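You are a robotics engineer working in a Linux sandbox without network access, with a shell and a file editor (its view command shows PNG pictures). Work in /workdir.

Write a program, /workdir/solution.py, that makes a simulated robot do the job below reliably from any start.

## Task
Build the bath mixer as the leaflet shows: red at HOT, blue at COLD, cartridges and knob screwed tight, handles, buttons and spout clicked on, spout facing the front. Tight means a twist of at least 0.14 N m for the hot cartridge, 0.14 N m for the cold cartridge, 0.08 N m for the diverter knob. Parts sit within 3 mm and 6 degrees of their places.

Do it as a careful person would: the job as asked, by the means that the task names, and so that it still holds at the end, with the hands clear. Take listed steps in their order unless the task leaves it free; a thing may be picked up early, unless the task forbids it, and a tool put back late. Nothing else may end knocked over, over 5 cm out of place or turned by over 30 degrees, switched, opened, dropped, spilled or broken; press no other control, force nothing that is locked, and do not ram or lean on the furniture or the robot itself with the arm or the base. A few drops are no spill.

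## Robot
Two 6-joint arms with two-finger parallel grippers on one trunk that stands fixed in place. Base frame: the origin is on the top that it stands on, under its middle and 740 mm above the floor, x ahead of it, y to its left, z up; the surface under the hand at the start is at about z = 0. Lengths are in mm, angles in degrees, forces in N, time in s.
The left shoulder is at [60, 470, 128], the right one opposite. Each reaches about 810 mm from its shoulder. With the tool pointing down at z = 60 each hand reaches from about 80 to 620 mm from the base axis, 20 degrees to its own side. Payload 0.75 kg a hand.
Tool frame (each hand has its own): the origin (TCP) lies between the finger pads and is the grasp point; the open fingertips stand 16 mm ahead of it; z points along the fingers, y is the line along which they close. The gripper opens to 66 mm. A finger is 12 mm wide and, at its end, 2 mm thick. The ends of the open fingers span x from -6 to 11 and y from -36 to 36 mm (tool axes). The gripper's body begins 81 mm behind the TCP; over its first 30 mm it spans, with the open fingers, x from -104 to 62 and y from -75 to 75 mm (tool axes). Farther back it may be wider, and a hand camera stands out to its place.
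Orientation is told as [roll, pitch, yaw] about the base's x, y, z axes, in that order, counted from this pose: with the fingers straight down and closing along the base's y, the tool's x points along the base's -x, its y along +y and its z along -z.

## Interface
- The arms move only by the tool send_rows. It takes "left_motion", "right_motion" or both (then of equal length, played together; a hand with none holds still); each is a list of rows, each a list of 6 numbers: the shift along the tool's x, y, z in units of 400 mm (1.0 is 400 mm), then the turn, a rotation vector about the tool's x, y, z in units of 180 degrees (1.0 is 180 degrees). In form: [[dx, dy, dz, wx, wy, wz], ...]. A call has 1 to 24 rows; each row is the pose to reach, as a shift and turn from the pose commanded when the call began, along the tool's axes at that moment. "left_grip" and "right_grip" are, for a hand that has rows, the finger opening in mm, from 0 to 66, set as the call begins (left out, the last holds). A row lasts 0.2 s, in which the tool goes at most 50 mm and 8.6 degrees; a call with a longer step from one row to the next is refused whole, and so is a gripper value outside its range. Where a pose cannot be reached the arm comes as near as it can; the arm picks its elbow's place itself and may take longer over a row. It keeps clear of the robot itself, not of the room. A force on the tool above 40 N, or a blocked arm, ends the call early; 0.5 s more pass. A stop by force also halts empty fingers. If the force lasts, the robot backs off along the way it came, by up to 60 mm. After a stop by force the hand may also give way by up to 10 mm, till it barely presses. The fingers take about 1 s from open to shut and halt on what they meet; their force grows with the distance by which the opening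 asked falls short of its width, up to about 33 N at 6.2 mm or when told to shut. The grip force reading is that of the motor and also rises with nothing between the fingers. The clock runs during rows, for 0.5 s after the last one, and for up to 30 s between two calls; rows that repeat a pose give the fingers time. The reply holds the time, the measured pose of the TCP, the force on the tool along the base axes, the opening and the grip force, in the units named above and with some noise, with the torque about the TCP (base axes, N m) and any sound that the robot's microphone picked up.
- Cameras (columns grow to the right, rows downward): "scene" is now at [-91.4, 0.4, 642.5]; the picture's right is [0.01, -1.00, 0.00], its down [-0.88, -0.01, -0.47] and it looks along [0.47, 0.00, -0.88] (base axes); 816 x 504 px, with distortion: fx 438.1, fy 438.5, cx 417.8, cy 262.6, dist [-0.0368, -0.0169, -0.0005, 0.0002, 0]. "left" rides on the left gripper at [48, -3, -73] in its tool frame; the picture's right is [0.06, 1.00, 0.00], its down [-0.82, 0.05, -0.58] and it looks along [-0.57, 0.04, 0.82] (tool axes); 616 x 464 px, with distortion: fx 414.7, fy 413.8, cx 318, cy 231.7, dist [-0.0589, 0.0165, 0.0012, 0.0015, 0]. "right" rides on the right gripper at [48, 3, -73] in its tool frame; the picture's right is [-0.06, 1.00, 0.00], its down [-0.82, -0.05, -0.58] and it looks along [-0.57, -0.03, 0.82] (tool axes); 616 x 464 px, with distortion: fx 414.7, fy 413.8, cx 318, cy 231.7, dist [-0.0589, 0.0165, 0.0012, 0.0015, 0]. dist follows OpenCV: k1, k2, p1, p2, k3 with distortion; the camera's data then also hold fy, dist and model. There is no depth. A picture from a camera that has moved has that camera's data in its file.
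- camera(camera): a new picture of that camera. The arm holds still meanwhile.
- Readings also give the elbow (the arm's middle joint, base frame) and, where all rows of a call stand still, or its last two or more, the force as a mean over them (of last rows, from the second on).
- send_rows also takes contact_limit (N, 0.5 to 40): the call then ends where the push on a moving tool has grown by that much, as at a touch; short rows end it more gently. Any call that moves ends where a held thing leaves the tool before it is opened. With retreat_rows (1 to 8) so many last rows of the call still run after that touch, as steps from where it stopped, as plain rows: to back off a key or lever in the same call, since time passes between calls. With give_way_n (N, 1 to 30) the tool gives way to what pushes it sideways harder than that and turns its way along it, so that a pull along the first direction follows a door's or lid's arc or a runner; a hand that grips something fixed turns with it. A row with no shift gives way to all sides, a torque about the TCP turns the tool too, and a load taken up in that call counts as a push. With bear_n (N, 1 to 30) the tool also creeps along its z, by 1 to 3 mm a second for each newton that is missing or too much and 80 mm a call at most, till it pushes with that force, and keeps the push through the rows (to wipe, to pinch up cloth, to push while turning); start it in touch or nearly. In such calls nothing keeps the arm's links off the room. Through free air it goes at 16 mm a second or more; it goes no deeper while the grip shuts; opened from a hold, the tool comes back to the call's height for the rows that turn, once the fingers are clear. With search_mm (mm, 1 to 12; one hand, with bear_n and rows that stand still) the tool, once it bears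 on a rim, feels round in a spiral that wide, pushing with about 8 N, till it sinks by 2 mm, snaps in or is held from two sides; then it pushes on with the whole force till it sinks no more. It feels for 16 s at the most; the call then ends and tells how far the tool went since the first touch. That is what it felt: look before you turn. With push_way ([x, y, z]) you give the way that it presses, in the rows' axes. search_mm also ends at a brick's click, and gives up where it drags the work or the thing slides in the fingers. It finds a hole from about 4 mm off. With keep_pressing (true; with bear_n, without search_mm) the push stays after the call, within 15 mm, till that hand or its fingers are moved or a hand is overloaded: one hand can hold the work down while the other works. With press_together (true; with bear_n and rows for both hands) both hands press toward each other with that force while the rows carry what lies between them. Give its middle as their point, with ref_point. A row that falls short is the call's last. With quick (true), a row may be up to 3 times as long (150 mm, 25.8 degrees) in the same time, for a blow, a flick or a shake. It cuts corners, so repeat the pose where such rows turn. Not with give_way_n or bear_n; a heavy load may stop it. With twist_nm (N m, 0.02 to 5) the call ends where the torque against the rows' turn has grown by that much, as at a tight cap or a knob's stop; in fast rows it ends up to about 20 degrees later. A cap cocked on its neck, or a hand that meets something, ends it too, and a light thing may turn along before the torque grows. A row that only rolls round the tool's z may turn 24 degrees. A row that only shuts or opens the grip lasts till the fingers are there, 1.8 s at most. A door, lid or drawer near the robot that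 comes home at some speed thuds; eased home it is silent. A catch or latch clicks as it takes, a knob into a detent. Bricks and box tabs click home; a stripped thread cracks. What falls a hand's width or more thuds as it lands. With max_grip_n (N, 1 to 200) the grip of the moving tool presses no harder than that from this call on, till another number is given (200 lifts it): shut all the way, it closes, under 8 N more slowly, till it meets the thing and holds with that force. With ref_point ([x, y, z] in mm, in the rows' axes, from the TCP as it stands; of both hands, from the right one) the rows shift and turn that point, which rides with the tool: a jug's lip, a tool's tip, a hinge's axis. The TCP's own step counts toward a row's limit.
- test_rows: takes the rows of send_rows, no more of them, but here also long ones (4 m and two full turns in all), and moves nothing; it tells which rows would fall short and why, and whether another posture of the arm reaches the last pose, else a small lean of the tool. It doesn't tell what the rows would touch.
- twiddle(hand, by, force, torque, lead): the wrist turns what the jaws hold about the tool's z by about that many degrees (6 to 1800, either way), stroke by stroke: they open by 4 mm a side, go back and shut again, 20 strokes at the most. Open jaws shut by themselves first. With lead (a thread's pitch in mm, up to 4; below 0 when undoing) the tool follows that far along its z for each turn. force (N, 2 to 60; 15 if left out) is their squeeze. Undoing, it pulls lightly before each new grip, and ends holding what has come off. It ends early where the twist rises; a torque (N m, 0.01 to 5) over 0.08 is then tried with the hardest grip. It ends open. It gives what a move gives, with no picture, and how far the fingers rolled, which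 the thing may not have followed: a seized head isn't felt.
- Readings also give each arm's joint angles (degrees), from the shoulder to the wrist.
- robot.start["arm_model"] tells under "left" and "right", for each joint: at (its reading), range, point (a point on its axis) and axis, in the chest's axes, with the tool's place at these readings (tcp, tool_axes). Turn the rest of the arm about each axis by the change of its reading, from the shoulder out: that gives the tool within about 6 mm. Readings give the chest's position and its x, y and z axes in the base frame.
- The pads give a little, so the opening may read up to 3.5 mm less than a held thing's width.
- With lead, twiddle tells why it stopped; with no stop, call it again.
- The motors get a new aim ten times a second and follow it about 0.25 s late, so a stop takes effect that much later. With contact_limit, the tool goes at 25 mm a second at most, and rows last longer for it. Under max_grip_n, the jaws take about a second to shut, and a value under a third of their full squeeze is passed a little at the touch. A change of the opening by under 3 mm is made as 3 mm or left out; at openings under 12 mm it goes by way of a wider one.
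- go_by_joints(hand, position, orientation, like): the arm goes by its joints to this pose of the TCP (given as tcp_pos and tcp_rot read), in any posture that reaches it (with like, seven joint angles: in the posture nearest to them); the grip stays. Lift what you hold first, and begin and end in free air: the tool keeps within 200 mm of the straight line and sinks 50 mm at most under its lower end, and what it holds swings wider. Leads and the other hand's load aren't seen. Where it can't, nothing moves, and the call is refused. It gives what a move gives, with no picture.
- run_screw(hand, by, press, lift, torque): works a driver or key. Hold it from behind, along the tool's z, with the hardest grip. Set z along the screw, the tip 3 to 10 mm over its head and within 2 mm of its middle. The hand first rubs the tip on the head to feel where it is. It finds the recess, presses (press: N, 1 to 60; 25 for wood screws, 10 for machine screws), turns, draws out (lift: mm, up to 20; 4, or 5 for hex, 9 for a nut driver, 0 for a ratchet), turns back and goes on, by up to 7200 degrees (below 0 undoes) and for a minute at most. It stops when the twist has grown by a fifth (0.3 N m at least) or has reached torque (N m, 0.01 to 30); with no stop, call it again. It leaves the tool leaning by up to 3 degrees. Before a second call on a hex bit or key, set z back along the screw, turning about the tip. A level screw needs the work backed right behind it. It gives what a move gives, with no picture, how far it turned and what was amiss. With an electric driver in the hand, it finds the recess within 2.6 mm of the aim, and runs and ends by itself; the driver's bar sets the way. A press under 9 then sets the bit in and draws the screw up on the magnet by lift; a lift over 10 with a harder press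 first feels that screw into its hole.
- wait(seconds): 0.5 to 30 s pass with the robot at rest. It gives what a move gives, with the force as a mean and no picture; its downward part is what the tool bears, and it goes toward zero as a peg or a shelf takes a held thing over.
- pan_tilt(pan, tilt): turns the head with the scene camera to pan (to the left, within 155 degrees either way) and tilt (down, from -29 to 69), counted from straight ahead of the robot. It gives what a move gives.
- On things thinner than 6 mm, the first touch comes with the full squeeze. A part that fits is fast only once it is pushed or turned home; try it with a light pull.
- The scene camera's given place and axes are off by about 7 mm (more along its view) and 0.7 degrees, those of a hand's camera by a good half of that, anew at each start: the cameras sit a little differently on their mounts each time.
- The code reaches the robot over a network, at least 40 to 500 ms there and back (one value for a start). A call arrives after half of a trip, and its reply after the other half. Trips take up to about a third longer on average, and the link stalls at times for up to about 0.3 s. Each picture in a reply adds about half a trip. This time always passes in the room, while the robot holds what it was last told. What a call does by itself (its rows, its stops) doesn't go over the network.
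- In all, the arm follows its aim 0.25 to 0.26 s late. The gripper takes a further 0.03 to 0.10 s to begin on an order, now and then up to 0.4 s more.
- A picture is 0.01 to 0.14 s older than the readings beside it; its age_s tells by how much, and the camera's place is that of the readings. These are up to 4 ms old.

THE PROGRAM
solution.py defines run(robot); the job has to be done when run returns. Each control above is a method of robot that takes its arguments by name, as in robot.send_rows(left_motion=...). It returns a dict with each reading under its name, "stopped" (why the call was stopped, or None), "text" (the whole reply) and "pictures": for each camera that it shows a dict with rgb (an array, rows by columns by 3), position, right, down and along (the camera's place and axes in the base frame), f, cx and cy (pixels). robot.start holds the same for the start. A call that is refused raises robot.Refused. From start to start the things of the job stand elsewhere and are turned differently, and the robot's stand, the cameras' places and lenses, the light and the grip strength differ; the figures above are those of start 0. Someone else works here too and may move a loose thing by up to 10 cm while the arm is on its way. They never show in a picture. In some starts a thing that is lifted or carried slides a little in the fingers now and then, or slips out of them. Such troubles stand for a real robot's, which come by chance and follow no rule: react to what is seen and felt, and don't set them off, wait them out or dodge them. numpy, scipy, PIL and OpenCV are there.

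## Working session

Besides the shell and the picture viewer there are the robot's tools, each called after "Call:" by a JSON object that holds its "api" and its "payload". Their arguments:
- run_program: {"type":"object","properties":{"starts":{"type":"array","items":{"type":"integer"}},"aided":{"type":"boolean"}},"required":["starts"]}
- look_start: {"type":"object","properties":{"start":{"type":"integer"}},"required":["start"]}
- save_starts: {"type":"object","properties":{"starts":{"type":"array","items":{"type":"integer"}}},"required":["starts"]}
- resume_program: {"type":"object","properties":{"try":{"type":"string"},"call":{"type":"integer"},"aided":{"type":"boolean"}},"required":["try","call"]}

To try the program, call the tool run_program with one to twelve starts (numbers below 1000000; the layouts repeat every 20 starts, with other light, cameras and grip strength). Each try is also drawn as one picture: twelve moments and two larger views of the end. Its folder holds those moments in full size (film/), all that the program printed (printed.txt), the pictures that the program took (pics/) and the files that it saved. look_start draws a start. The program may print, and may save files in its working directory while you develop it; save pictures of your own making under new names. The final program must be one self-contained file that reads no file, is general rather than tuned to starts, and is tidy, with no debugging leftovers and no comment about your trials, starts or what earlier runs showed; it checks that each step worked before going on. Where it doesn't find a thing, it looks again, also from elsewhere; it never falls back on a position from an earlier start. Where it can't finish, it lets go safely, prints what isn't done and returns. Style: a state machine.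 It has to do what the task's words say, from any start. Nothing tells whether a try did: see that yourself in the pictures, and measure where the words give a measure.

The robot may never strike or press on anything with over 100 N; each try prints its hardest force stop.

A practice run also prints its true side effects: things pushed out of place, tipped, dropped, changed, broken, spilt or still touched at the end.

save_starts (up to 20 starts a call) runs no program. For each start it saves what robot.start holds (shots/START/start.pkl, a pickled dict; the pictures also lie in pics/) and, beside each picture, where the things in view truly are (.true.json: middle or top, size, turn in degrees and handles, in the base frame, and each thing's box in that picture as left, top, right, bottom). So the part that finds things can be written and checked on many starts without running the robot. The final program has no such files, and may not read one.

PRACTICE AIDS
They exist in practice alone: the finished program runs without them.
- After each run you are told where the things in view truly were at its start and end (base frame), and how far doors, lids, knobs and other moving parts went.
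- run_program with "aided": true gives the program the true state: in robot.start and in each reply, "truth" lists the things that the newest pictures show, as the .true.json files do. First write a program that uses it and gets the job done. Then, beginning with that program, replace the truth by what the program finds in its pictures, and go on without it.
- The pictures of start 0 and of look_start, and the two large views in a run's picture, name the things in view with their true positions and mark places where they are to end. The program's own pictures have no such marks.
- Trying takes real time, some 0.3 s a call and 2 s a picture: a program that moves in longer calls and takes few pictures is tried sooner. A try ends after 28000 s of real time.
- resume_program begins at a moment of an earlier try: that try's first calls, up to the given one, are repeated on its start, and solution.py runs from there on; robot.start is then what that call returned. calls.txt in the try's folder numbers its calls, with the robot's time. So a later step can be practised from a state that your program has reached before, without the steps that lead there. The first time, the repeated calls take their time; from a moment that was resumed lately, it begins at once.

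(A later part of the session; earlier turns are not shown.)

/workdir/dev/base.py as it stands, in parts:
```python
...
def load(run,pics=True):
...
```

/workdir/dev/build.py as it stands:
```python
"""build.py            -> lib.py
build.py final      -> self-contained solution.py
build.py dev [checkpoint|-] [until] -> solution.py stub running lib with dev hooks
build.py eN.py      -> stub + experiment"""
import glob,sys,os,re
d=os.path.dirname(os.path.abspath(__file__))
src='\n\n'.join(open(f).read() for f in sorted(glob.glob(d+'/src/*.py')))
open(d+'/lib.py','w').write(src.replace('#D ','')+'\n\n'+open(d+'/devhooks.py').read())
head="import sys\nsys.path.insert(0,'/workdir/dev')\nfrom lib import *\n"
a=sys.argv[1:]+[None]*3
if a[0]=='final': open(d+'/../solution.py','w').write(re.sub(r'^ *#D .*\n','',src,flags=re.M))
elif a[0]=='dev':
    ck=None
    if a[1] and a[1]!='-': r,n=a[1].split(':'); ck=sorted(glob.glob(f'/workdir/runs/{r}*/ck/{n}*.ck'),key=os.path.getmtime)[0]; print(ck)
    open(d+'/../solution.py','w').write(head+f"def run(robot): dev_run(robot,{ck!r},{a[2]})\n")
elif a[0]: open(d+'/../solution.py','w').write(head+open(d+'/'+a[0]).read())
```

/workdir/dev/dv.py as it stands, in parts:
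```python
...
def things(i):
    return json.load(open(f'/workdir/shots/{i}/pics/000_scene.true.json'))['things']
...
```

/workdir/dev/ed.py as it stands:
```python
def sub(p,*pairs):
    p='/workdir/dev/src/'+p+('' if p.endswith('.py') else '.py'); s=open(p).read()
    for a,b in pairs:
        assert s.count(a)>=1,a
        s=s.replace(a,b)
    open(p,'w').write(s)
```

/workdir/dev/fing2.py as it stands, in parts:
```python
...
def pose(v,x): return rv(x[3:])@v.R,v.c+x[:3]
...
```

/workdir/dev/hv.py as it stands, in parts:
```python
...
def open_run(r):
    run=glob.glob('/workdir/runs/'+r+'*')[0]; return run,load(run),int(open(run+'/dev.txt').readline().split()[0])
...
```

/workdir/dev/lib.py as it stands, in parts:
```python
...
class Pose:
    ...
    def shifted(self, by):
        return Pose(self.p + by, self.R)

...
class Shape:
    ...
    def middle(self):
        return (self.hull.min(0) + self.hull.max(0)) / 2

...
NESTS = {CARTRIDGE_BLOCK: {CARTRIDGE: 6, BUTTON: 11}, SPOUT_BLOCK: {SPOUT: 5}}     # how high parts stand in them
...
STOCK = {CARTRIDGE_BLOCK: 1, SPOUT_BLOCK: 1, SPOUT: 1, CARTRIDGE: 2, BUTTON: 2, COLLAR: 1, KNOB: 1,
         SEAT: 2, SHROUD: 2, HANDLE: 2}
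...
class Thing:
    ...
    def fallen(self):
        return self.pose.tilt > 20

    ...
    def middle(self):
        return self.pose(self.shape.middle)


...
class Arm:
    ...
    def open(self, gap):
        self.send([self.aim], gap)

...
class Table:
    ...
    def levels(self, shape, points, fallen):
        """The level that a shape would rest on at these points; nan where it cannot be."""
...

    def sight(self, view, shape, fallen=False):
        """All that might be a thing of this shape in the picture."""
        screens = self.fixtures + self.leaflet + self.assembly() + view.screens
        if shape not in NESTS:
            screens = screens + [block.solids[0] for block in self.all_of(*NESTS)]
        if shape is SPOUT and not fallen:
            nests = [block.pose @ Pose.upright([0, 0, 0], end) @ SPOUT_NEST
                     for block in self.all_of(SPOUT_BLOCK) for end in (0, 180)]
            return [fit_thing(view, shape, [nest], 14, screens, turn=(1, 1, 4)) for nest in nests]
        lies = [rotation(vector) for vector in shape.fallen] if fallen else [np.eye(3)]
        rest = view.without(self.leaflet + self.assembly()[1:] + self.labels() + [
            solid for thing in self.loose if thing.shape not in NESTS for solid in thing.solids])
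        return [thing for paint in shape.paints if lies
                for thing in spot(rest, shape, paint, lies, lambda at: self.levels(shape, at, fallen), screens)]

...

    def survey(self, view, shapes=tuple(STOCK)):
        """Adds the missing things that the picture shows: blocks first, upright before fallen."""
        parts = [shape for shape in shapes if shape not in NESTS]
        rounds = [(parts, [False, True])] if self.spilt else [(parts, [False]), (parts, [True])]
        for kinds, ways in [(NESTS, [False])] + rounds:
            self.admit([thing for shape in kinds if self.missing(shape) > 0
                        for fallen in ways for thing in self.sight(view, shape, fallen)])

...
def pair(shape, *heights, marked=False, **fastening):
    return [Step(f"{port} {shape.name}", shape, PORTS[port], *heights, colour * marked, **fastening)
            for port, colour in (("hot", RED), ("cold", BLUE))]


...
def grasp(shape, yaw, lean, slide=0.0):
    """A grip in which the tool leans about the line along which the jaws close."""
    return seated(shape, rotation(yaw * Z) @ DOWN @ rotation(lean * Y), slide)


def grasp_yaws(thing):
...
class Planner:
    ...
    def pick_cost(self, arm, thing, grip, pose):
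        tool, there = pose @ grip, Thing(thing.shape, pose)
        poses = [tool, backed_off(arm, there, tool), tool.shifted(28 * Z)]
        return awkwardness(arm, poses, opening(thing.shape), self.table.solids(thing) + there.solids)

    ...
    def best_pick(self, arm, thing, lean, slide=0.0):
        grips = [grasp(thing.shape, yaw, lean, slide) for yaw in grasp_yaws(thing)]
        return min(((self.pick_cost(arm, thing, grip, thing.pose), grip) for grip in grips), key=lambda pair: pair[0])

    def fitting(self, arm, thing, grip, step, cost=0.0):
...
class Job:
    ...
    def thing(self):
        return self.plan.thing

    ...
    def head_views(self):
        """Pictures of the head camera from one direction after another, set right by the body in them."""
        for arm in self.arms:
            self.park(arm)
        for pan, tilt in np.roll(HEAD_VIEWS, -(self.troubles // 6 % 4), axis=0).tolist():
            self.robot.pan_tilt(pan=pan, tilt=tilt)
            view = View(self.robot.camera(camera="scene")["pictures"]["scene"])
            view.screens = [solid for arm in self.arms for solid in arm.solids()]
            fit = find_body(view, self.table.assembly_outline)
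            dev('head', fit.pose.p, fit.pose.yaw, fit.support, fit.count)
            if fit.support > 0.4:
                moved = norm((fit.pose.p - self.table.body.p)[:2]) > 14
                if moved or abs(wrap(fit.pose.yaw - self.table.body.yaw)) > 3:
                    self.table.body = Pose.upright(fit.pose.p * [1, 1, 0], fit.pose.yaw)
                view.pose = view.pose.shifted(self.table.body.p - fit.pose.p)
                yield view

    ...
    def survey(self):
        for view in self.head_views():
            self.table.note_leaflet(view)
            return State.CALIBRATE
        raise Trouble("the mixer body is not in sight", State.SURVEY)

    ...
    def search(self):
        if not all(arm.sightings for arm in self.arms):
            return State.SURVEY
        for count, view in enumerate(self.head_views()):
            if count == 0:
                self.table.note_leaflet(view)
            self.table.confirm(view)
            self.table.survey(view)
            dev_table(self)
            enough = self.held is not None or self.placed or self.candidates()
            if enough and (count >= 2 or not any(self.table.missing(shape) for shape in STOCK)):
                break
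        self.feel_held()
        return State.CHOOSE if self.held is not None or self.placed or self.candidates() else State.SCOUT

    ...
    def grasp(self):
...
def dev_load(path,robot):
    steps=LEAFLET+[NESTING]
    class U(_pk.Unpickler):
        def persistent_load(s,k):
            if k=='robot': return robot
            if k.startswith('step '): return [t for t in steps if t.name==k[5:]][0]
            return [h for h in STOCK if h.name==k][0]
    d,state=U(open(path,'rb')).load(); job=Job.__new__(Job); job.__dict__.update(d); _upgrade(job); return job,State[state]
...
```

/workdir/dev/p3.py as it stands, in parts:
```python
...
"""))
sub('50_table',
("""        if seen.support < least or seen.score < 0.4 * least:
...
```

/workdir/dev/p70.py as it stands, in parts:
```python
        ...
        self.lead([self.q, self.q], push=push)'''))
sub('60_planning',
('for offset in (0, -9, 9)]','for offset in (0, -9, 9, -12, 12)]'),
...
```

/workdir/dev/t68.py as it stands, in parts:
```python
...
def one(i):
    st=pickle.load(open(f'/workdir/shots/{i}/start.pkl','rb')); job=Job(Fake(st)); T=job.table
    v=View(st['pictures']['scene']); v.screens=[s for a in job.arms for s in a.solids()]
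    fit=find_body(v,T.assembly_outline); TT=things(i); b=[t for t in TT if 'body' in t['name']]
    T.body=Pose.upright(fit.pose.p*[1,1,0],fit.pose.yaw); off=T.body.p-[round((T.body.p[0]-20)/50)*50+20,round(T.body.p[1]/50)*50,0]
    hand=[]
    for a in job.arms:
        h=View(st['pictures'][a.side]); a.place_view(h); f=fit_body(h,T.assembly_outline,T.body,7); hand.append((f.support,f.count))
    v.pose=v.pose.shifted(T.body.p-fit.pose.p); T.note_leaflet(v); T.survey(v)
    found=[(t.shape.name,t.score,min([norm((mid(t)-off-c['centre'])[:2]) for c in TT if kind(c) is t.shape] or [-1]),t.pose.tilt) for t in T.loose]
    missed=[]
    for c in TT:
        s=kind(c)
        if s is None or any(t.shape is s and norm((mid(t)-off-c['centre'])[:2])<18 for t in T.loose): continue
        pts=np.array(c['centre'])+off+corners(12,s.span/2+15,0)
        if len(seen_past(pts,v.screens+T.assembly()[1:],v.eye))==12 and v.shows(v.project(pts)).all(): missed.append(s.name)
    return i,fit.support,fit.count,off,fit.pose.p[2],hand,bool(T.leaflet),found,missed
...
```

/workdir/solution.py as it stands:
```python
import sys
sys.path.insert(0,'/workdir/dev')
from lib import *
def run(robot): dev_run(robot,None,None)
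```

```bash
cd /workdir/dev; awk '($1>=429 && $1<=500) || ($1>=689 && $1<=730)' ../runs/049_start91/dev.txt | grep -v " head \|lowered" | cut -c1-170 | head -70; python3 - <<'EOF'
from hv import *
run,L,n0=open_run('049_start91')
for k in (398,405): print(L[k][1],L[k][2]['text'][:400])
job=dev_load(run+'/ck/405_SEARCH.ck',None)[0]
print(np.array(job.arms[1].barred))
EOF
```

```text
429 seen [-18.4 17.2 -0.3] 9.4 0.08 0.00 0.00
429 lies 90.1 0.08 0:0.10 67:0.18 90:0.25 179:0.08
429 table [388.0 -154.7 0.0] blo73(472,197) col87(212,-146) but85(511,133) but74(487,171) han71(209,234) han48(329,130) blo59(506,-435) spo42(547,-436) MISSING diverter k
429 PRINT diverter knob: the part is not as it was seen
429 -- SEARCH diverter knob t 769.0
432 table [388.0 -154.7 0.0] blo73(472,197) col87(212,-146) but85(511,133) but74(487,171) han71(209,234) han48(329,130) blo59(506,-435) spo42(547,-436) MISSING diverter k
434 table [388.0 -154.7 0.0] blo73(472,197) col87(212,-146) but85(511,133) but74(487,171) han71(209,234) han48(329,130) blo59(506,-435) spo42(547,-436) kno44(-27,602,T90)
434 -- CHOOSE diverter knob t 774.9
440 plan left None 15.5 [-27.3 602.1 12.8] [-49.8 563.1 12.8] [126.0 4.0 136.0 -3.0 70.0 -6.0] [135.0 2.0 139.0 2.0 70.0 -0.0] lean 112.4 tilt 90.0 90.0
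440 -- APPROACH diverter knob t 774.9
443 seen [21.0 4.8 0.4] 12.9 0.11 0.00 0.00
443 lies 89.9 0.11
443 table [388.0 -154.7 0.0] blo73(472,197) col87(212,-146) but85(511,133) but74(487,171) han71(209,234) han48(329,130) blo59(506,-435) spo42(547,-436) MISSING diverter k
443 PRINT diverter knob: the part is not as it was seen
443 -- SEARCH diverter knob t 794.9
446 table [388.0 -154.7 0.0] blo73(472,197) col87(212,-146) but85(511,133) but74(487,171) han71(209,234) han48(329,130) blo59(506,-435) spo42(547,-436) MISSING diverter k
448 table [388.0 -154.7 0.0] blo73(472,197) col87(212,-146) but85(511,133) but74(487,171) han71(209,234) han48(329,130) blo59(506,-435) spo42(547,-436) MISSING diverter k
450 table [388.0 -154.7 0.0] blo73(472,197) col87(212,-146) but85(511,133) but74(487,171) han71(209,234) han48(329,130) blo59(506,-435) spo42(547,-436) kno79(386,-436) MI
450 -- CHOOSE diverter knob t 799.9
451 plan right diverter knob 3.3 [386.2 -435.5 0.1] [430.5 -154.6 75.5] [8.0 4.0 125.0 -2.0 52.0 -37.0] [42.0 27.0 75.0 -1.0 80.0 -117.0] lean 0.00 tilt 0.18 0.00
451 -- APPROACH diverter knob t 799.9
454 seen [-3.0 1.8 0.5] -7.1 0.79 0.79 0.00
454 lies 0.71 1.57 2:1.60 66:0.81 89:0.65 178:0.65
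455 plan right diverter knob 5.6 [383.1 -433.7 0.6] [430.5 -154.6 75.5] [8.0 4.0 125.0 -1.0 52.0 -30.0] [42.0 27.0 75.0 -1.0 80.0 -117.0] lean 0.00 tilt 0.00 0.00
455 -- GRASP diverter knob t 821.7
457 seen [0.1 0.1 0.1] 0.24 0.75 0.73 0.00
459 at grasp [0.2 0.4 -0.0]
461 grip 26.0 26.4
463 held [-0.7 -0.1 1.3] [0.0 -1.5 0.1] 0.68 0.31 0.51 0.00 26.0
463 -- CARRY diverter knob t 832.0
466 -- INSERT diverter knob t 840.1
467 held [0.9 -0.2 0.1] [0.3 3.3 -0.1] 0.55 0.47 0.50 0.00 26.0
467 held [-1.4 -0.1 1.7] [0.1 0.8 -0.0] 0.52 0.47 0.48 0.00 26.0
467 body [0.1 0.2 -0.2] 0.07 0.81 211
469 lined up [-0.1 -0.2 4.4]
474 held [0.3 0.1 0.3] [-0.1 1.7 0.4] 0.60 0.53 0.55 0.00 26.0
474 held [0.6 0.1 -0.3] [-0.5 1.3 -0.5] 0.57 0.53 0.52 0.00 26.0
474 body [0.2 -0.1 -0.3] 0.01 0.78 161
474 inserted [-0.4 0.3 0.0] 0.03 
474 -- SCREW diverter knob t 847.8
478 stroke 2130.0 -0.06 [-0.5 0.3 -0.0] 26.2 None
484 stroke 1874.4 0.06 [-0.6 -0.9 -0.8] 26.2 None
492 stroke 1575.1 0.04 [-0.5 0.1 1.0] 26.2 None
499 stroke 1275.0 0.01 [-0.2 1.4 1.4] 26.2 None
689 seen [0.1 1.0 -0.4] 0.10 0.81 0.81 -1.00
689 lies 0.05 1.77 0:1.74
689 -- CHOOSE hot button t 1222.8
689 -- SEARCH hot button t 1222.8
693 table [387.1 -155.0 0.0] blo73(472,197) col87(212,-146) but85(511,134) blo59(506,-435) spo42(547,-436) MISSING button
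695 table [387.1 -155.0 0.0] blo73(472,197) col87(212,-146) but85(511,134) blo59(506,-435) spo42(547,-436) MISSING button
697 table [387.1 -155.0 0.0] blo73(472,197) col87(212,-146) but85(511,134) blo59(506,-435) spo42(547,-436) MISSING button
699 table [387.1 -155.0 0.0] blo73(472,197) col87(212,-146) but85(511,134) blo59(506,-435) spo42(547,-436) MISSING button
701 table [390.5 -138.2 0.0] blo73(472,197) blo59(506,-435) spo42(547,-436) col87(214,-131) but85(520,152) but77(497,191) MISSING
701 -- CHOOSE hot button t 1231.0
701 plan left None 8.8 [496.6 190.9 11.0] [250.0 0.0 0.0] [-34.0 37.0 72.0 1.0 73.0 -4.0] [-70.0 36.0 76.0 1.0 70.0 -10.0] lean 0.00 tilt 0.03 0.00
701 -- APPROACH hot button t 1231.0
705 seen [-8.3 -18.5 -0.8] 0.03 0.83 0.83 1.00
705 lies 0.17 1.81 1:1.74
705 plan left None 10.4 [488.4 172.4 10.2] [250.0 0.0 0.0] [-36.0 38.0 71.0 1.0 73.0 -6.0] [-70.0 36.0 76.0 1.0 70.0 -10.0] lean 0.00 tilt 0.00 0.00
705 -- GRASP hot button t 1258.8
707 seen [0.1 0.2 -0.5] -0.02 0.84 0.84 1.00
709 at grasp [0.4 0.0 1.0]
711 grip 19.6 26.5
713 held [0.3 0.0 0.0] [-0.1 0.4 0.0] 0.72 0.65 0.72 1.00 19.6
713 -- CARRY hot button t 1270.3
716 -- SET_DOWN hot button t 1276.6
717 held [-0.1 -0.0 0.7] [0.1 0.6 -0.0] 0.72 0.67 0.72 1.00 19.6
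719 lined up [0.1 0.2 6.1]
725 -- CHOOSE hot button t 1286.1
725 plan right hot button 3.3 [249.1 1.0 -0.0] [378.2 -48.2 130.0] [70.0 38.0 72.0 -1.0 71.0 6.0] [55.0 36.0 50.0 -1.0 95.0 121.0] lean 0.00 tilt 0.00 0.00
{'left_motion': [[0.46798428071246206, 0.26128284951009084, 0.5576393960911864, 0.12668914259175298, -0.18685445224878555, 0.3448008017890591]]} left hand would fall short: row 1 (row 1: the arm would meet the robot's body; short by 122.0 mm and 29.0 degrees; no clear posture reaches the last pose from here)
{'left_motion': [[0.47910747786568336, 0.2701142121656071, 0.572312537382601, 0.01006661801529026, 0.01928179564824701, -0.6612098510207036]]} left hand would fall short: row 1 (row 1: the arm would meet the robot's body; short by 129.0 mm and 49.0 degrees; no clear posture reaches the last pose from here)
[]
```

```bash
cd /workdir/dev; grep -m1 " table " ../runs/049_start91/dev.txt; PYTHONPATH=. python3 - <<'EOF'
from ed import sub
sub('50_table',('''    def survey(self, view, shapes=tuple(STOCK)):
        """Adds the missing things that the picture shows: blocks first, upright before fallen."""
        parts = [shape for shape in shapes if shape not in NESTS]
        rounds = [(parts, [False, True])] if self.spilt else [(parts, [False]), (parts, [True])]
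''','''    def survey(self, view, shapes=tuple(STOCK), thorough=True):
        """Adds the missing things that the picture shows: blocks first, upright before fallen."""
        parts = [shape for shape in shapes if shape not in NESTS]
        rounds = [(parts, [False, True])] if self.spilt else [(parts, [False])] + [(parts, [True])] * thorough
'''),
('''    def sight(self, view, shape, fallen=False):''','''    def rested(self, thing):
        """A thing's pose, raised out of what it stands on if it has been measured too low."""
        level = np.nan_to_num(self.levels(thing.shape, thing.middle[None], thing.fallen)[0])
        sunk = level - thing.pose(thing.shape.hull)[:, 2].min()
        return thing.pose.shifted(sunk * Z) if 0 < sunk < 6 else thing.pose

    def sight(self, view, shape, fallen=False):'''))
sub('60_planning',('''        grips = [grasp(thing.shape, yaw, lean, slide) for yaw in grasp_yaws(thing)]
        return min(((self.pick_cost(arm, thing, grip, thing.pose), grip) for grip in grips), key=lambda pair: pair[0])
''','''        grips, pose = [grasp(thing.shape, yaw, lean, slide) for yaw in grasp_yaws(thing)], self.table.rested(thing)
        return min(((self.pick_cost(arm, thing, grip, pose), grip) for grip in grips), key=lambda pair: pair[0])
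'''))
sub('70_job',('''            self.table.survey(view)
''','''            self.table.survey(view, thorough=count >= 2)
'''),
('''[:2]) > 14
''','''[:2]) > 14 + 0.4 * abs(pan)
'''))
EOF
python3 build.py; grep -B6 -A3 "collar: the part is not" ../runs/049_start92/dev.txt | cut -c1-200; grep -h " head " ../runs/049*/dev.txt | awk '{print $(NF-1)}' | sort -n | head -8 | tr '\n' ' '
```

```text
22 table [387.5 -153.7 0.0]  MISSING cartridge block spout block spout cartridge button collar diverter knob valve seat shroud handle
899 -- APPROACH collar t 1650.4
904 seen [-1.5 1.8 1.5] -0.09 0.91 0.91 0.00
904 lies 0.60 1.82 1:1.79 91:0.17 180:1.69
906 plan right collar 4.0 [140.3 -190.9 1.3] [355.3 -47.2 78.0] [75.0 1.0 131.0 2.0 44.0 1.0] [55.0 33.0 66.0 2.0 77.0 1.0] lean 0.00 tilt 0.00 0.00
906 -- GRASP collar t 1663.2
908 seen [0.9 5.5 -2.8] 0.00 0.03 0.00 0.00
908 PRINT collar: the part is not under the hand
908 -- CHOOSE collar t 1669.2
910 plan right collar 4.0 [140.3 -190.9 1.3] [355.3 -47.2 78.0] [75.0 1.0 131.0 2.0 44.0 1.0] [55.0 33.0 66.0 2.0 77.0 1.0] lean 0.00 tilt 0.00 0.00
910 -- APPROACH collar t 1669.2
913 seen [27.7 14.3 3.0] 0.00 0.00 0.00 0.00
913 lies 0.00 0.00 0:0.00 90:0.02 180:0.00
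913 table [367.8 -47.1 0.0] blo72(348,246) blo71(413,-334) spo57(450,-358) col91(199,-128) MISSING
913 PRINT collar: the part is not as it was seen
913 -- CHOOSE collar t 1675.8
913 plan right collar 4.0 [199.5 -128.2 1.3] [355.3 -47.2 78.0] [69.0 13.0 115.0 2.0 48.0 -5.0] [55.0 33.0 66.0 2.0 77.0 1.0] lean 0.00 tilt 0.44 0.00
913 -- APPROACH collar t 1675.8
0.52 0.53 0.55 0.56 0.57 0.58 0.58 0.59 
```

```bash
cd /workdir/dev; export OMP_NUM_THREADS=1; sed -i 's/f=fit_body(h,T.assembly_outline,T.body,7); hand.append((f.support,f.count))/hand.append((1,400))/' t68.py; time python3 t68.py; python3 - <<'EOF'
from hv import *
R=pickle.load(open('t68.pkl','rb'))
print([(r[0],t[0],round(t[1],2),round(t[2]),round(t[3])) for r in R if r[0]!=1073 for t in r[7] if t[2]>18])
print('lying spouts',[(r[0],round(t[3])) for r in R for t in r[7] if t[0]=='spout' and t[3]>20], [(i,t['tilt']) for i in range(1000,1100) for t in things(i) if t.get('tilt',0)>3 and 'leaf' not in t['name']])
EOF
```

```text
body [0.39 0.63 0.64 0.68] off [21.35 23.6   0.  ] z 22.335521629227827 [(1073, 0.39, 56)]
hand 200 [1. 1. 1. 1.] []
no leaflet [1002, 1011, 1022, 1029, 1031, 1032, 1069, 1071, 1079, 1082, 1089, 1090, 1092]
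cartridge block 96 [0.62 0.68 0.72] missed [1039, 1073]
spout block 72 [0.32 0.46 0.58] missed []
spout 69 [0.3  0.34 0.44] missed [1041, 1073]
cartridge 195 [0.49 0.56 0.64] missed [1039, 1073]
button 188 [0.66 0.73 0.8 ] missed [1039, 1073]
collar 95 [0.75 0.8  0.84] missed [1073]
diverter knob 94 [0.62 0.67 0.74] missed [1073]
valve seat 187 [0.46 0.67 0.75] missed [1073]
shroud 191 [0.4  0.59 0.74] missed [1073]
handle 195 [0.33 0.42 0.55] missed [1004, 1020, 1073, 1087]
[(1007, 'valve seat', 0.42, 145, 90), (1007, 'valve seat', 0.37, 592, 90), (1009, 'shroud', 0.36, 278, 90), (1017, 'valve seat', 0.35, 658, 0), (1027, 'valve seat', 0.36, 499, 90), (1031, 'button', 0.46, 535, 47), (1039, 'cartridge block', 0.72, 615, 0), (1039, 'spout block', 0.32, 580, 0), (1039, 'valve seat', 0.42, 277, 90), (1041, 'shroud', 0.62, 569, 90), (1047, 'valve seat', 0.36, 480, 90), (1047, 'valve seat', 0.33, 500, 90), (1067, 'valve seat', 0.34, 480, 90), (1079, 'valve seat', 0.4, 565, 90), (1081, 'shroud', 0.44, 222, 90), (1087, 'handle', 0.6, 619, 44), (1087, 'valve seat', 0.44, 133, 90), (1090, 'shroud', 0.32, 511, 90)]
lying spouts [(1001, 92), (1005, 93), (1007, 92), (1025, 93), (1027, 92), (1045, 92), (1047, 92), (1061, 92), (1065, 93), (1067, 92), (1085, 93), (1087, 92)] [(1001, 93), (1005, 93), (1007, 93), (1021, 93), (1025, 93), (1027, 93), (1041, 93), (1045, 93), (1047, 93), (1061, 93), (1065, 93), (1067, 93), (1081, 93), (1085, 93), (1087, 93)]
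real	7m58.217s
user	15m19.531s
sys	0m16.989s
```

```bash
cd /workdir/dev; cp -r src src_050; python3 build.py dev
```

```text
(no output)
```

Call:
{"api": "run_program", "payload": {"starts": [114,1004,1020,1041,1025,1087,1060,1021,1047,1036]}}

```text
start 114: the program ran to its end; ended at 1215 s after 742 calls; force stops 0; side effects: none; picture: runs/055_start114/film.png
truly, at the start (base frame, mm): valve seat middle [396.0, 396.0, 6.0], turned 55.0 degrees; valve shroud middle [196.0, 72.0, 14.0], turned -159.0 degrees; valve seat middle [224.0, -14.0, 6.0], turned -13.0 degrees; valve shroud middle [235.0, -165.0, 14.0], turned 50.0 degrees; spout collar middle [191.0, -76.0, 6.0], turned -53.0 degrees; hot cartridge middle [409.0, 325.0, 35.0], turned -111.0 degrees; hot cross handle middle [239.0, 337.0, 14.0], turned -55.0 degrees; hot index button middle [371.0, 227.0, 20.0], turned -111.0 degrees; cold cartridge middle [389.0, 274.0, 35.0], turned -111.0 degrees; cold cross handle middle [215.0, 156.0, 14.0], turned -120.0 degrees; cold index button middle [354.0, 186.0, 20.0], turned -111.0 degrees; bath spout middle [486.0, -286.0, 62.0], turned -80.0 degrees; diverter knob middle [172.0, -389.0, 15.0], turned -112.0 degrees; bath mixer body middle [370.0, -50.0, 42.0], turned -90.0 degrees; cartridge block middle [382.0, 255.0, 9.0], turned -111.0 degrees; spout block middle [488.0, -286.0, 36.0], turned -80.0 degrees
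truly, at the end (base frame, mm): valve shroud middle [358.0, 39.0, 92.0], turned -161.0 degrees; valve shroud middle [358.0, -141.0, 92.0], turned 50.0 degrees; spout collar middle [358.0, -51.0, 84.0], turned -53.0 degrees; hot cross handle middle [358.0, 40.0, 122.0], turned -89.0 degrees; hot index button middle [358.0, 40.0, 137.0], turned -131.0 degrees; cold cross handle middle [358.0, -140.0, 122.0], turned -178.0 degrees; cold index button middle [358.0, -140.0, 137.0], turned -130.0 degrees; bath spout middle [316.0, -49.0, 123.0], turned -91.0 degrees; diverter knob middle [413.0, -50.0, 85.0], turned 28.0 degrees
hot valve seat: the part is not as it was seen
hot valve seat: mounted
cold valve seat: mounted
hot cartridge: mounted
cold cartridge: mounted
hot shroud: mounted
cold shroud: mounted
diverter knob: mounted
hot handle: mounted
cold handle: mounted
hot button: mounted
cold button: mounted
collar: mounted
spout: mounted
The mixer is built.

start 1004: the program ran to its end; ended at 1345 s after 768 calls; force stops 0; side effects: none; picture: runs/055_start1004/film.png
truly, at the start (base frame, mm): valve seat middle [447.0, 425.0, 6.0], turned -85.0 degrees; valve shroud middle [212.0, 1.0, 14.0], turned 176.0 degrees; valve seat middle [537.0, 38.0, 6.0], turned 73.0 degrees; valve shroud middle [513.0, 139.0, 14.0], turned -95.0 degrees; spout collar middle [251.0, -297.0, 6.0], turned 80.0 degrees; hot cartridge middle [428.0, 342.0, 35.0], turned -91.0 degrees; hot cross handle middle [149.0, 175.0, 14.0], turned -76.0 degrees; hot index button middle [425.0, 237.0, 20.0], turned -91.0 degrees; cold cartridge middle [427.0, 287.0, 35.0], turned -91.0 degrees; cold cross handle middle [341.0, 193.0, 14.0], turned -77.0 degrees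; cold index button middle [424.0, 192.0, 20.0], turned -91.0 degrees; bath spout middle [431.0, -335.0, 62.0], turned -77.0 degrees; diverter knob middle [346.0, -450.0, 15.0], turned 1.0 degrees; bath mixer body middle [370.0, -50.0, 42.0], turned -90.0 degrees; cartridge block middle [426.0, 267.0, 9.0], turned -91.0 degrees; mixer leaflet middle [685.0, -85.0, 133.0], turned -84.0 degrees
truly, at the end (base frame, mm): valve shroud middle [357.0, -141.0, 92.0], turned -180.0 degrees; valve shroud middle [357.0, 41.0, 92.0], turned -113.0 degrees; spout collar middle [358.0, -50.0, 84.0], turned 82.0 degrees; hot cross handle middle [358.0, 40.0, 122.0], turned -90.0 degrees; hot index button middle [358.0, 40.0, 137.0], turned -130.0 degrees; cold cross handle middle [358.0, -140.0, 122.0], turned -179.0 degrees; cold index button middle [358.0, -140.0, 137.0], turned -130.0 degrees; bath spout middle [316.0, -50.0, 123.0], turned -90.0 degrees; diverter knob middle [413.0, -50.0, 85.0], turned 156.0 degrees
hot valve seat: mounted
cold valve seat: mounted
hot cartridge: mounted
cold cartridge: mounted
hot shroud: mounted
cold shroud: mounted
diverter knob: mounted
hot handle: mounted
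cold handle: mounted
hot button: mounted
cold button: mounted
collar: mounted
spout: mounted
The mixer is built.

start 1020: the program ran to its end; ended at 1498 s after 762 calls; force stops 0; side effects: none; picture: runs/055_start1020/film.png
truly, at the start (base frame, mm): valve seat middle [215.0, 263.0, 6.0], turned 162.0 degrees; valve shroud middle [194.0, 44.0, 14.0], turned 112.0 degrees; valve seat middle [307.0, 92.0, 6.0], turned -126.0 degrees; valve shroud middle [171.0, -77.0, 14.0], turned 25.0 degrees; spout collar middle [205.0, -167.0, 6.0], turned 15.0 degrees; hot cartridge middle [308.0, 306.0, 35.0], turned -97.0 degrees; hot cross handle middle [128.0, 258.0, 14.0], turned -54.0 degrees; hot index button middle [295.0, 202.0, 20.0], turned -97.0 degrees; cold cartridge middle [301.0, 252.0, 35.0], turned -97.0 degrees; cold cross handle middle [175.0, 145.0, 14.0], turned -108.0 degrees; cold index button middle [289.0, 158.0, 20.0], turned -97.0 degrees; bath spout middle [325.0, -335.0, 62.0], turned -108.0 degrees; diverter knob middle [219.0, -390.0, 15.0], turned -146.0 degrees; bath mixer body middle [320.0, -100.0, 42.0], turned -90.0 degrees; cartridge block middle [298.0, 232.0, 9.0], turned -97.0 degrees; spout block middle [327.0, -336.0, 36.0], turned -108.0 degrees
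truly, at the end (base frame, mm): valve shroud middle [308.0, -10.0, 92.0], turned -29.0 degrees; valve shroud middle [308.0, -191.0, 92.0], turned 26.0 degrees; spout collar middle [308.0, -100.0, 84.0], turned -105.0 degrees; hot cross handle middle [308.0, -10.0, 122.0], turned -1.0 degrees; hot index button middle [308.0, -10.0, 137.0], turned -117.0 degrees; cold cross handle middle [308.0, -190.0, 122.0], turned -178.0 degrees; cold index button middle [308.0, -190.0, 137.0], turned -137.0 degrees; bath spout middle [266.0, -100.0, 123.0], turned -89.0 degrees; diverter knob middle [363.0, -100.0, 85.0], turned 38.0 degrees; spout block middle [327.0, -336.0, 36.0], turned -108.0 degrees
hot valve seat: mounted
cold valve seat: mounted
hot cartridge: mounted
cold cartridge: mounted
hot shroud: mounted
cold shroud: mounted
diverter knob: mounted
hot handle: mounted
cold handle: mounted
hot button: mounted
cold button: mounted
collar: the part is 3 mm aside, 0 mm high, 0 degrees askew
collar: mounted
spout: mounted
The mixer is built.

start 1041: the program ran to its end; ended at 1311 s after 841 calls; force stops 0; side effects: none; picture: runs/055_start1041/film.png
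truly, at the start (base frame, mm): valve seat middle [469.0, 150.0, 6.0], turned 105.0 degrees; valve shroud middle [526.0, 240.0, 14.0], turned -83.0 degrees; valve seat middle [264.0, 302.0, 6.0], turned -25.0 degrees; valve shroud middle [213.0, 92.0, 14.0], turned -138.0 degrees; spout collar middle [220.0, -194.0, 6.0], turned 45.0 degrees; hot cartridge middle [399.0, 348.0, 35.0], turned -89.0 degrees; hot cross handle middle [134.0, 287.0, 14.0], turned -127.0 degrees; hot index button middle [401.0, 243.0, 20.0], turned -89.0 degrees; cold cartridge middle [400.0, 293.0, 35.0], turned -89.0 degrees; cold cross handle middle [252.0, 203.0, 14.0], turned -86.0 degrees; cold index button middle [402.0, 198.0, 20.0], turned -89.0 degrees; bath spout middle [400.0, -443.0, 13.0], turned 38.0 degrees; diverter knob middle [105.0, -347.0, 15.0], turned -180.0 degrees; bath mixer body middle [370.0, -50.0, 42.0], turned -90.0 degrees; cartridge block middle [400.0, 273.0, 9.0], turned -89.0 degrees; spout block middle [428.0, -320.0, 36.0], turned -90.0 degrees
truly, at the end (base frame, mm): valve shroud middle [359.0, 41.0, 92.0], turned -123.0 degrees; valve shroud middle [359.0, -139.0, 92.0], turned -158.0 degrees; spout collar middle [357.0, -50.0, 84.0], turned 45.0 degrees; hot cross handle middle [358.0, 40.0, 122.0], turned -92.0 degrees; hot index button middle [358.0, 40.0, 137.0], turned -128.0 degrees; cold cross handle middle [358.0, -140.0, 122.0], turned 180.0 degrees; cold index button middle [358.0, -140.0, 137.0], turned -129.0 degrees; bath spout middle [316.0, -49.0, 123.0], turned -91.0 degrees; diverter knob middle [413.0, -50.0, 85.0], turned -80.0 degrees
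hot valve seat: mounted
cold valve seat: mounted
hot cartridge: mounted
cold cartridge: mounted
hot shroud: mounted
cold shroud: mounted
diverter knob: mounted
hot handle: mounted
cold handle: mounted
hot button: mounted
cold button: mounted
collar: mounted
spout: mounted
The mixer is built.

start 1025: the program ran to its end; ended at 5174 s after 1219 calls; force stops 0; side effects: none; picture: runs/055_start1025/film.png
truly, at the start (base frame, mm): valve seat middle [216.0, 538.0, 6.0], turned -104.0 degrees; valve shroud middle [462.0, 153.0, 14.0], turned -114.0 degrees; valve seat middle [170.0, 149.0, 6.0], turned -88.0 degrees; valve shroud middle [107.0, 94.0, 14.0], turned -59.0 degrees; spout collar middle [313.0, -304.0, 6.0], turned 62.0 degrees; hot cartridge middle [371.0, 486.0, 35.0], turned -91.0 degrees; hot cross handle middle [288.0, 329.0, 14.0], turned -83.0 degrees; hot index button middle [368.0, 381.0, 20.0], turned -91.0 degrees; cold cartridge middle [369.0, 431.0, 35.0], turned -91.0 degrees; cold cross handle middle [76.0, 228.0, 14.0], turned -110.0 degrees; cold index button middle [367.0, 336.0, 20.0], turned -91.0 degrees; bath spout middle [448.0, -222.0, 13.0], turned 94.0 degrees; diverter knob middle [164.0, -221.0, 15.0], turned 95.0 degrees; cartridge block middle [369.0, 411.0, 9.0], turned -91.0 degrees; spout block middle [403.0, -172.0, 36.0], turned -69.0 degrees
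truly, at the end (base frame, mm): valve shroud middle [307.0, 139.0, 92.0], turned -154.0 degrees; valve shroud middle [307.0, -41.0, 92.0], turned -64.0 degrees; spout collar middle [306.0, 49.0, 84.0], turned 82.0 degrees; hot cross handle middle [308.0, 140.0, 122.0], turned -89.0 degrees; hot index button middle [308.0, 140.0, 137.0], turned -151.0 degrees; cold cross handle middle [308.0, -40.0, 122.0], turned -179.0 degrees; cold index button middle [308.0, -40.0, 137.0], turned -150.0 degrees; bath spout middle [460.0, -110.0, 34.0], turned -83.0 degrees; diverter knob middle [363.0, 50.0, 85.0], turned 121.0 degrees; cartridge block middle [368.0, 411.0, 9.0], turned -91.0 degrees
hot valve seat: mounted
cold valve seat: mounted
hot cartridge: mounted
cold cartridge: mounted
hot shroud: mounted
cold shroud: mounted
diverter knob: mounted
hot handle: mounted
cold handle: the part is not under the hand
cold handle: the part is not as it was seen
cold handle: mounted
hot button: mounted
cold button: mounted
collar: mounted
spout: the part slipped out of the hand
spout: the spout does not go into its block
spout: the spout does not go into its block
spout: the part is not as it was seen
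spout: the part is not as it was seen
spout: the part is not in sight
spout: the part is not in sight
spout: the part is not in sight
spout: the part is not in sight
spout: the part is not in sight
spout: the part is not in sight
spout: the part is not in sight
spout: the part is not as it was seen
spout: the part is not in sight
spout: the part is not in sight
Not done: spout

start 1087: the program ran to its end; ended at 1182 s after 751 calls; force stops 0; side effects: none; picture: runs/055_start1087/film.png
truly, at the start (base frame, mm): valve seat middle [552.0, 124.0, 6.0], turned -89.0 degrees; valve shroud middle [309.0, 417.0, 14.0], turned 33.0 degrees; valve seat middle [527.0, 36.0, 6.0], turned -171.0 degrees; valve shroud middle [200.0, -248.0, 14.0], turned -23.0 degrees; spout collar middle [229.0, -28.0, 6.0], turned -65.0 degrees; hot cartridge middle [409.0, 269.0, 35.0], turned -92.0 degrees; hot cross handle middle [304.0, 229.0, 14.0], turned -81.0 degrees; hot index button middle [405.0, 164.0, 20.0], turned -92.0 degrees; cold cartridge middle [407.0, 214.0, 35.0], turned -92.0 degrees; cold cross handle middle [141.0, 64.0, 14.0], turned 108.0 degrees; cold index button middle [403.0, 119.0, 20.0], turned -92.0 degrees; bath spout middle [458.0, -449.0, 13.0], turned 48.0 degrees; diverter knob middle [331.0, -316.0, 15.0], turned -154.0 degrees; bath mixer body middle [370.0, -100.0, 42.0], turned -90.0 degrees; cartridge block middle [406.0, 194.0, 9.0], turned -92.0 degrees; spout block middle [458.0, -376.0, 36.0], turned -122.0 degrees
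truly, at the end (base frame, mm): valve shroud middle [358.0, -9.0, 92.0], turned -8.0 degrees; valve shroud middle [357.0, -190.0, 92.0], turned -24.0 degrees; spout collar middle [359.0, -100.0, 84.0], turned -85.0 degrees; hot cross handle middle [358.0, -10.0, 122.0], turned -90.0 degrees; hot index button middle [358.0, -10.0, 137.0], turned -112.0 degrees; cold cross handle middle [358.0, -190.0, 122.0], turned 90.0 degrees; cold index button middle [358.0, -190.0, 137.0], turned -130.0 degrees; bath spout middle [316.0, -101.0, 123.0], turned -89.0 degrees; diverter knob middle [413.0, -100.0, 85.0], turned -23.0 degrees
hot valve seat: mounted
cold valve seat: mounted
hot cartridge: mounted
cold cartridge: mounted
hot shroud: mounted
cold shroud: mounted
diverter knob: mounted
hot handle: mounted
cold handle: mounted
hot button: mounted
cold button: mounted
collar: mounted
spout: mounted
The mixer is built.

start 1060: the program ran to its end; ended at 1394 s after 720 calls; force stops 0; side effects: none; picture: runs/055_start1060/film.png
truly, at the start (base frame, mm): valve seat middle [215.0, 263.0, 6.0], turned 162.0 degrees; valve shroud middle [194.0, 44.0, 14.0], turned 112.0 degrees; valve seat middle [307.0, 92.0, 6.0], turned -126.0 degrees; valve shroud middle [171.0, -77.0, 14.0], turned 25.0 degrees; spout collar middle [205.0, -167.0, 6.0], turned 15.0 degrees; hot cartridge middle [308.0, 306.0, 35.0], turned -97.0 degrees; hot cross handle middle [128.0, 258.0, 14.0], turned -54.0 degrees; hot index button middle [295.0, 202.0, 20.0], turned -97.0 degrees; cold cartridge middle [301.0, 252.0, 35.0], turned -97.0 degrees; cold cross handle middle [175.0, 145.0, 14.0], turned -108.0 degrees; cold index button middle [289.0, 158.0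, 20.0], turned -97.0 degrees; bath spout middle [325.0, -335.0, 62.0], turned -108.0 degrees; diverter knob middle [219.0, -390.0, 15.0], turned -146.0 degrees; bath mixer body middle [320.0, -100.0, 42.0], turned -90.0 degrees; cartridge block middle [298.0, 232.0, 9.0], turned -97.0 degrees; spout block middle [327.0, -336.0, 36.0], turned -108.0 degrees
truly, at the end (base frame, mm): valve shroud middle [308.0, -9.0, 92.0], turned -28.0 degrees; valve shroud middle [308.0, -190.0, 92.0], turned 25.0 degrees; spout collar middle [307.0, -100.0, 84.0], turned -104.0 degrees; hot cross handle middle [308.0, -10.0, 122.0], turned -1.0 degrees; hot index button middle [308.0, -10.0, 137.0], turned -116.0 degrees; cold cross handle middle [308.0, -190.0, 122.0], turned -178.0 degrees; cold index button middle [308.0, -190.0, 137.0], turned -99.0 degrees; bath spout middle [266.0, -101.0, 123.0], turned -89.0 degrees; diverter knob middle [363.0, -100.0, 85.0], turned 37.0 degrees; spout block middle [326.0, -337.0, 36.0], turned -109.0 degrees
hot valve seat: mounted
cold valve seat: mounted
hot cartridge: mounted
cold cartridge: mounted
hot shroud: mounted
cold shroud: mounted
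diverter knob: mounted
hot handle: mounted
cold handle: mounted
hot button: mounted
cold button: mounted
collar: mounted
spout: mounted
The mixer is built.

start 1021: the program ran to its end; ended at 1519 s after 931 calls; force stops 0; side effects: none; picture: runs/055_start1021/film.png
truly, at the start (base frame, mm): valve seat middle [469.0, 150.0, 6.0], turned 105.0 degrees; valve shroud middle [526.0, 240.0, 14.0], turned -83.0 degrees; valve seat middle [264.0, 302.0, 6.0], turned -25.0 degrees; valve shroud middle [213.0, 92.0, 14.0], turned -138.0 degrees; spout collar middle [220.0, -194.0, 6.0], turned 45.0 degrees; hot cartridge middle [399.0, 348.0, 35.0], turned -89.0 degrees; hot cross handle middle [134.0, 287.0, 14.0], turned -127.0 degrees; hot index button middle [401.0, 243.0, 20.0], turned -89.0 degrees; cold cartridge middle [400.0, 293.0, 35.0], turned -89.0 degrees; cold cross handle middle [252.0, 203.0, 14.0], turned -86.0 degrees; cold index button middle [402.0, 198.0, 20.0], turned -89.0 degrees; bath spout middle [400.0, -443.0, 13.0], turned 38.0 degrees; diverter knob middle [105.0, -347.0, 15.0], turned -180.0 degrees; bath mixer body middle [370.0, -50.0, 42.0], turned -90.0 degrees; cartridge block middle [400.0, 273.0, 9.0], turned -89.0 degrees; mixer leaflet middle [643.0, -68.0, 133.0], turned -82.0 degrees
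truly, at the end (base frame, mm): valve shroud middle [357.0, 41.0, 92.0], turned -123.0 degrees; valve shroud middle [358.0, -140.0, 92.0], turned -158.0 degrees; spout collar middle [358.0, -50.0, 84.0], turned 44.0 degrees; hot cross handle middle [358.0, 40.0, 122.0], turned -91.0 degrees; hot index button middle [358.0, 40.0, 137.0], turned -127.0 degrees; cold cross handle middle [358.0, -140.0, 122.0], turned -179.0 degrees; cold index button middle [358.0, -140.0, 137.0], turned -129.0 degrees; bath spout middle [316.0, -50.0, 123.0], turned -90.0 degrees; diverter knob middle [413.0, -50.0, 85.0], turned -95.0 degrees
hot valve seat: mounted
cold valve seat: mounted
hot cartridge: mounted
cold cartridge: mounted
hot shroud: mounted
cold shroud: mounted
diverter knob: mounted
hot handle: mounted
cold handle: mounted
hot button: mounted
cold button: mounted
collar: mounted
spout: the spout does not go into its block
spout: the spout does not go into its block
spout: the part stopped 20 mm short
spout: mounted
The mixer is built.

start 1047: the program ran to its end; ended at 1432 s after 841 calls; force stops 0; side effects: none; picture: runs/055_start1047/film.png
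truly, at the start (base frame, mm): valve seat middle [552.0, 124.0, 6.0], turned -89.0 degrees; valve shroud middle [309.0, 417.0, 14.0], turned 33.0 degrees; valve seat middle [527.0, 36.0, 6.0], turned -171.0 degrees; valve shroud middle [200.0, -248.0, 14.0], turned -23.0 degrees; spout collar middle [229.0, -28.0, 6.0], turned -65.0 degrees; hot cartridge middle [409.0, 269.0, 35.0], turned -92.0 degrees; hot cross handle middle [304.0, 229.0, 14.0], turned -81.0 degrees; hot index button middle [405.0, 164.0, 20.0], turned -92.0 degrees; cold cartridge middle [407.0, 214.0, 35.0], turned -92.0 degrees; cold cross handle middle [141.0, 64.0, 14.0], turned 108.0 degrees; cold index button middle [403.0, 119.0, 20.0], turned -92.0 degrees; bath spout middle [458.0, -449.0, 13.0], turned 48.0 degrees; diverter knob middle [331.0, -316.0, 15.0], turned -154.0 degrees; bath mixer body middle [370.0, -100.0, 42.0], turned -90.0 degrees; cartridge block middle [406.0, 194.0, 9.0], turned -92.0 degrees; spout block middle [458.0, -376.0, 36.0], turned -122.0 degrees
truly, at the end (base frame, mm): valve shroud middle [358.0, -10.0, 92.0], turned -8.0 degrees; valve shroud middle [358.0, -190.0, 92.0], turned -16.0 degrees; spout collar middle [358.0, -100.0, 84.0], turned 157.0 degrees; hot cross handle middle [358.0, -10.0, 122.0], turned 90.0 degrees; hot index button middle [358.0, -10.0, 137.0], turned -110.0 degrees; cold cross handle middle [358.0, -190.0, 122.0], turned 89.0 degrees; cold index button middle [358.0, -190.0, 137.0], turned -130.0 degrees; bath spout middle [316.0, -100.0, 123.0], turned -90.0 degrees; diverter knob middle [413.0, -100.0, 85.0], turned -20.0 degrees
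hot valve seat: mounted
cold valve seat: mounted
hot cartridge: mounted
cold cartridge: mounted
hot shroud: mounted
cold shroud: mounted
diverter knob: mounted
hot handle: mounted
cold handle: mounted
hot button: mounted
cold button: mounted
collar: the part is not as it was seen
collar: mounted
spout: mounted
The mixer is built.

start 1036: the program ran to its end; ended at 1444 s after 876 calls; force stops 0; side effects: none; picture: runs/055_start1036/film.png
truly, at the start (base frame, mm): valve seat middle [260.0, 210.0, 6.0], turned -69.0 degrees; valve shroud middle [391.0, 429.0, 14.0], turned 127.0 degrees; valve seat middle [493.0, 5.0, 6.0], turned 166.0 degrees; valve shroud middle [195.0, -27.0, 14.0], turned 178.0 degrees; spout collar middle [126.0, -222.0, 6.0], turned 45.0 degrees; hot cartridge middle [349.0, 322.0, 35.0], turned -53.0 degrees; hot cross handle middle [158.0, 269.0, 14.0], turned -124.0 degrees; hot index button middle [412.0, 238.0, 20.0], turned -53.0 degrees; cold cartridge middle [382.0, 278.0, 35.0], turned -53.0 degrees; cold cross handle middle [200.0, 65.0, 14.0], turned -59.0 degrees; cold index button middle [440.0, 202.0, 20.0], turned -53.0 degrees; bath spout middle [455.0, -330.0, 62.0], turned -79.0 degrees; diverter knob middle [285.0, -412.0, 15.0], turned 48.0 degrees; bath mixer body middle [370.0, -100.0, 42.0], turned -90.0 degrees; cartridge block middle [394.0, 262.0, 9.0], turned -53.0 degrees; spout block middle [456.0, -329.0, 36.0], turned -79.0 degrees
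truly, at the end (base frame, mm): valve shroud middle [357.0, -9.0, 92.0], turned 68.0 degrees; valve shroud middle [358.0, -189.0, 92.0], turned 180.0 degrees; spout collar middle [357.0, -99.0, 84.0], turned 26.0 degrees; hot cross handle middle [358.0, -10.0, 122.0], turned 91.0 degrees; hot index button middle [358.0, -10.0, 137.0], turned 107.0 degrees; cold cross handle middle [358.0, -190.0, 122.0], turned -89.0 degrees; cold index button middle [358.0, -190.0, 137.0], turned -101.0 degrees; bath spout middle [316.0, -100.0, 123.0], turned -90.0 degrees; diverter knob middle [413.0, -100.0, 85.0], turned -122.0 degrees
hot valve seat: mounted
cold valve seat: mounted
hot cartridge: mounted
cold cartridge: mounted
hot shroud: mounted
cold shroud: mounted
diverter knob: the part is not as it was seen
diverter knob: mounted
hot handle: mounted
cold handle: mounted
hot button: mounted
cold button: mounted
collar: mounted
spout: mounted
The mixer is built.
```

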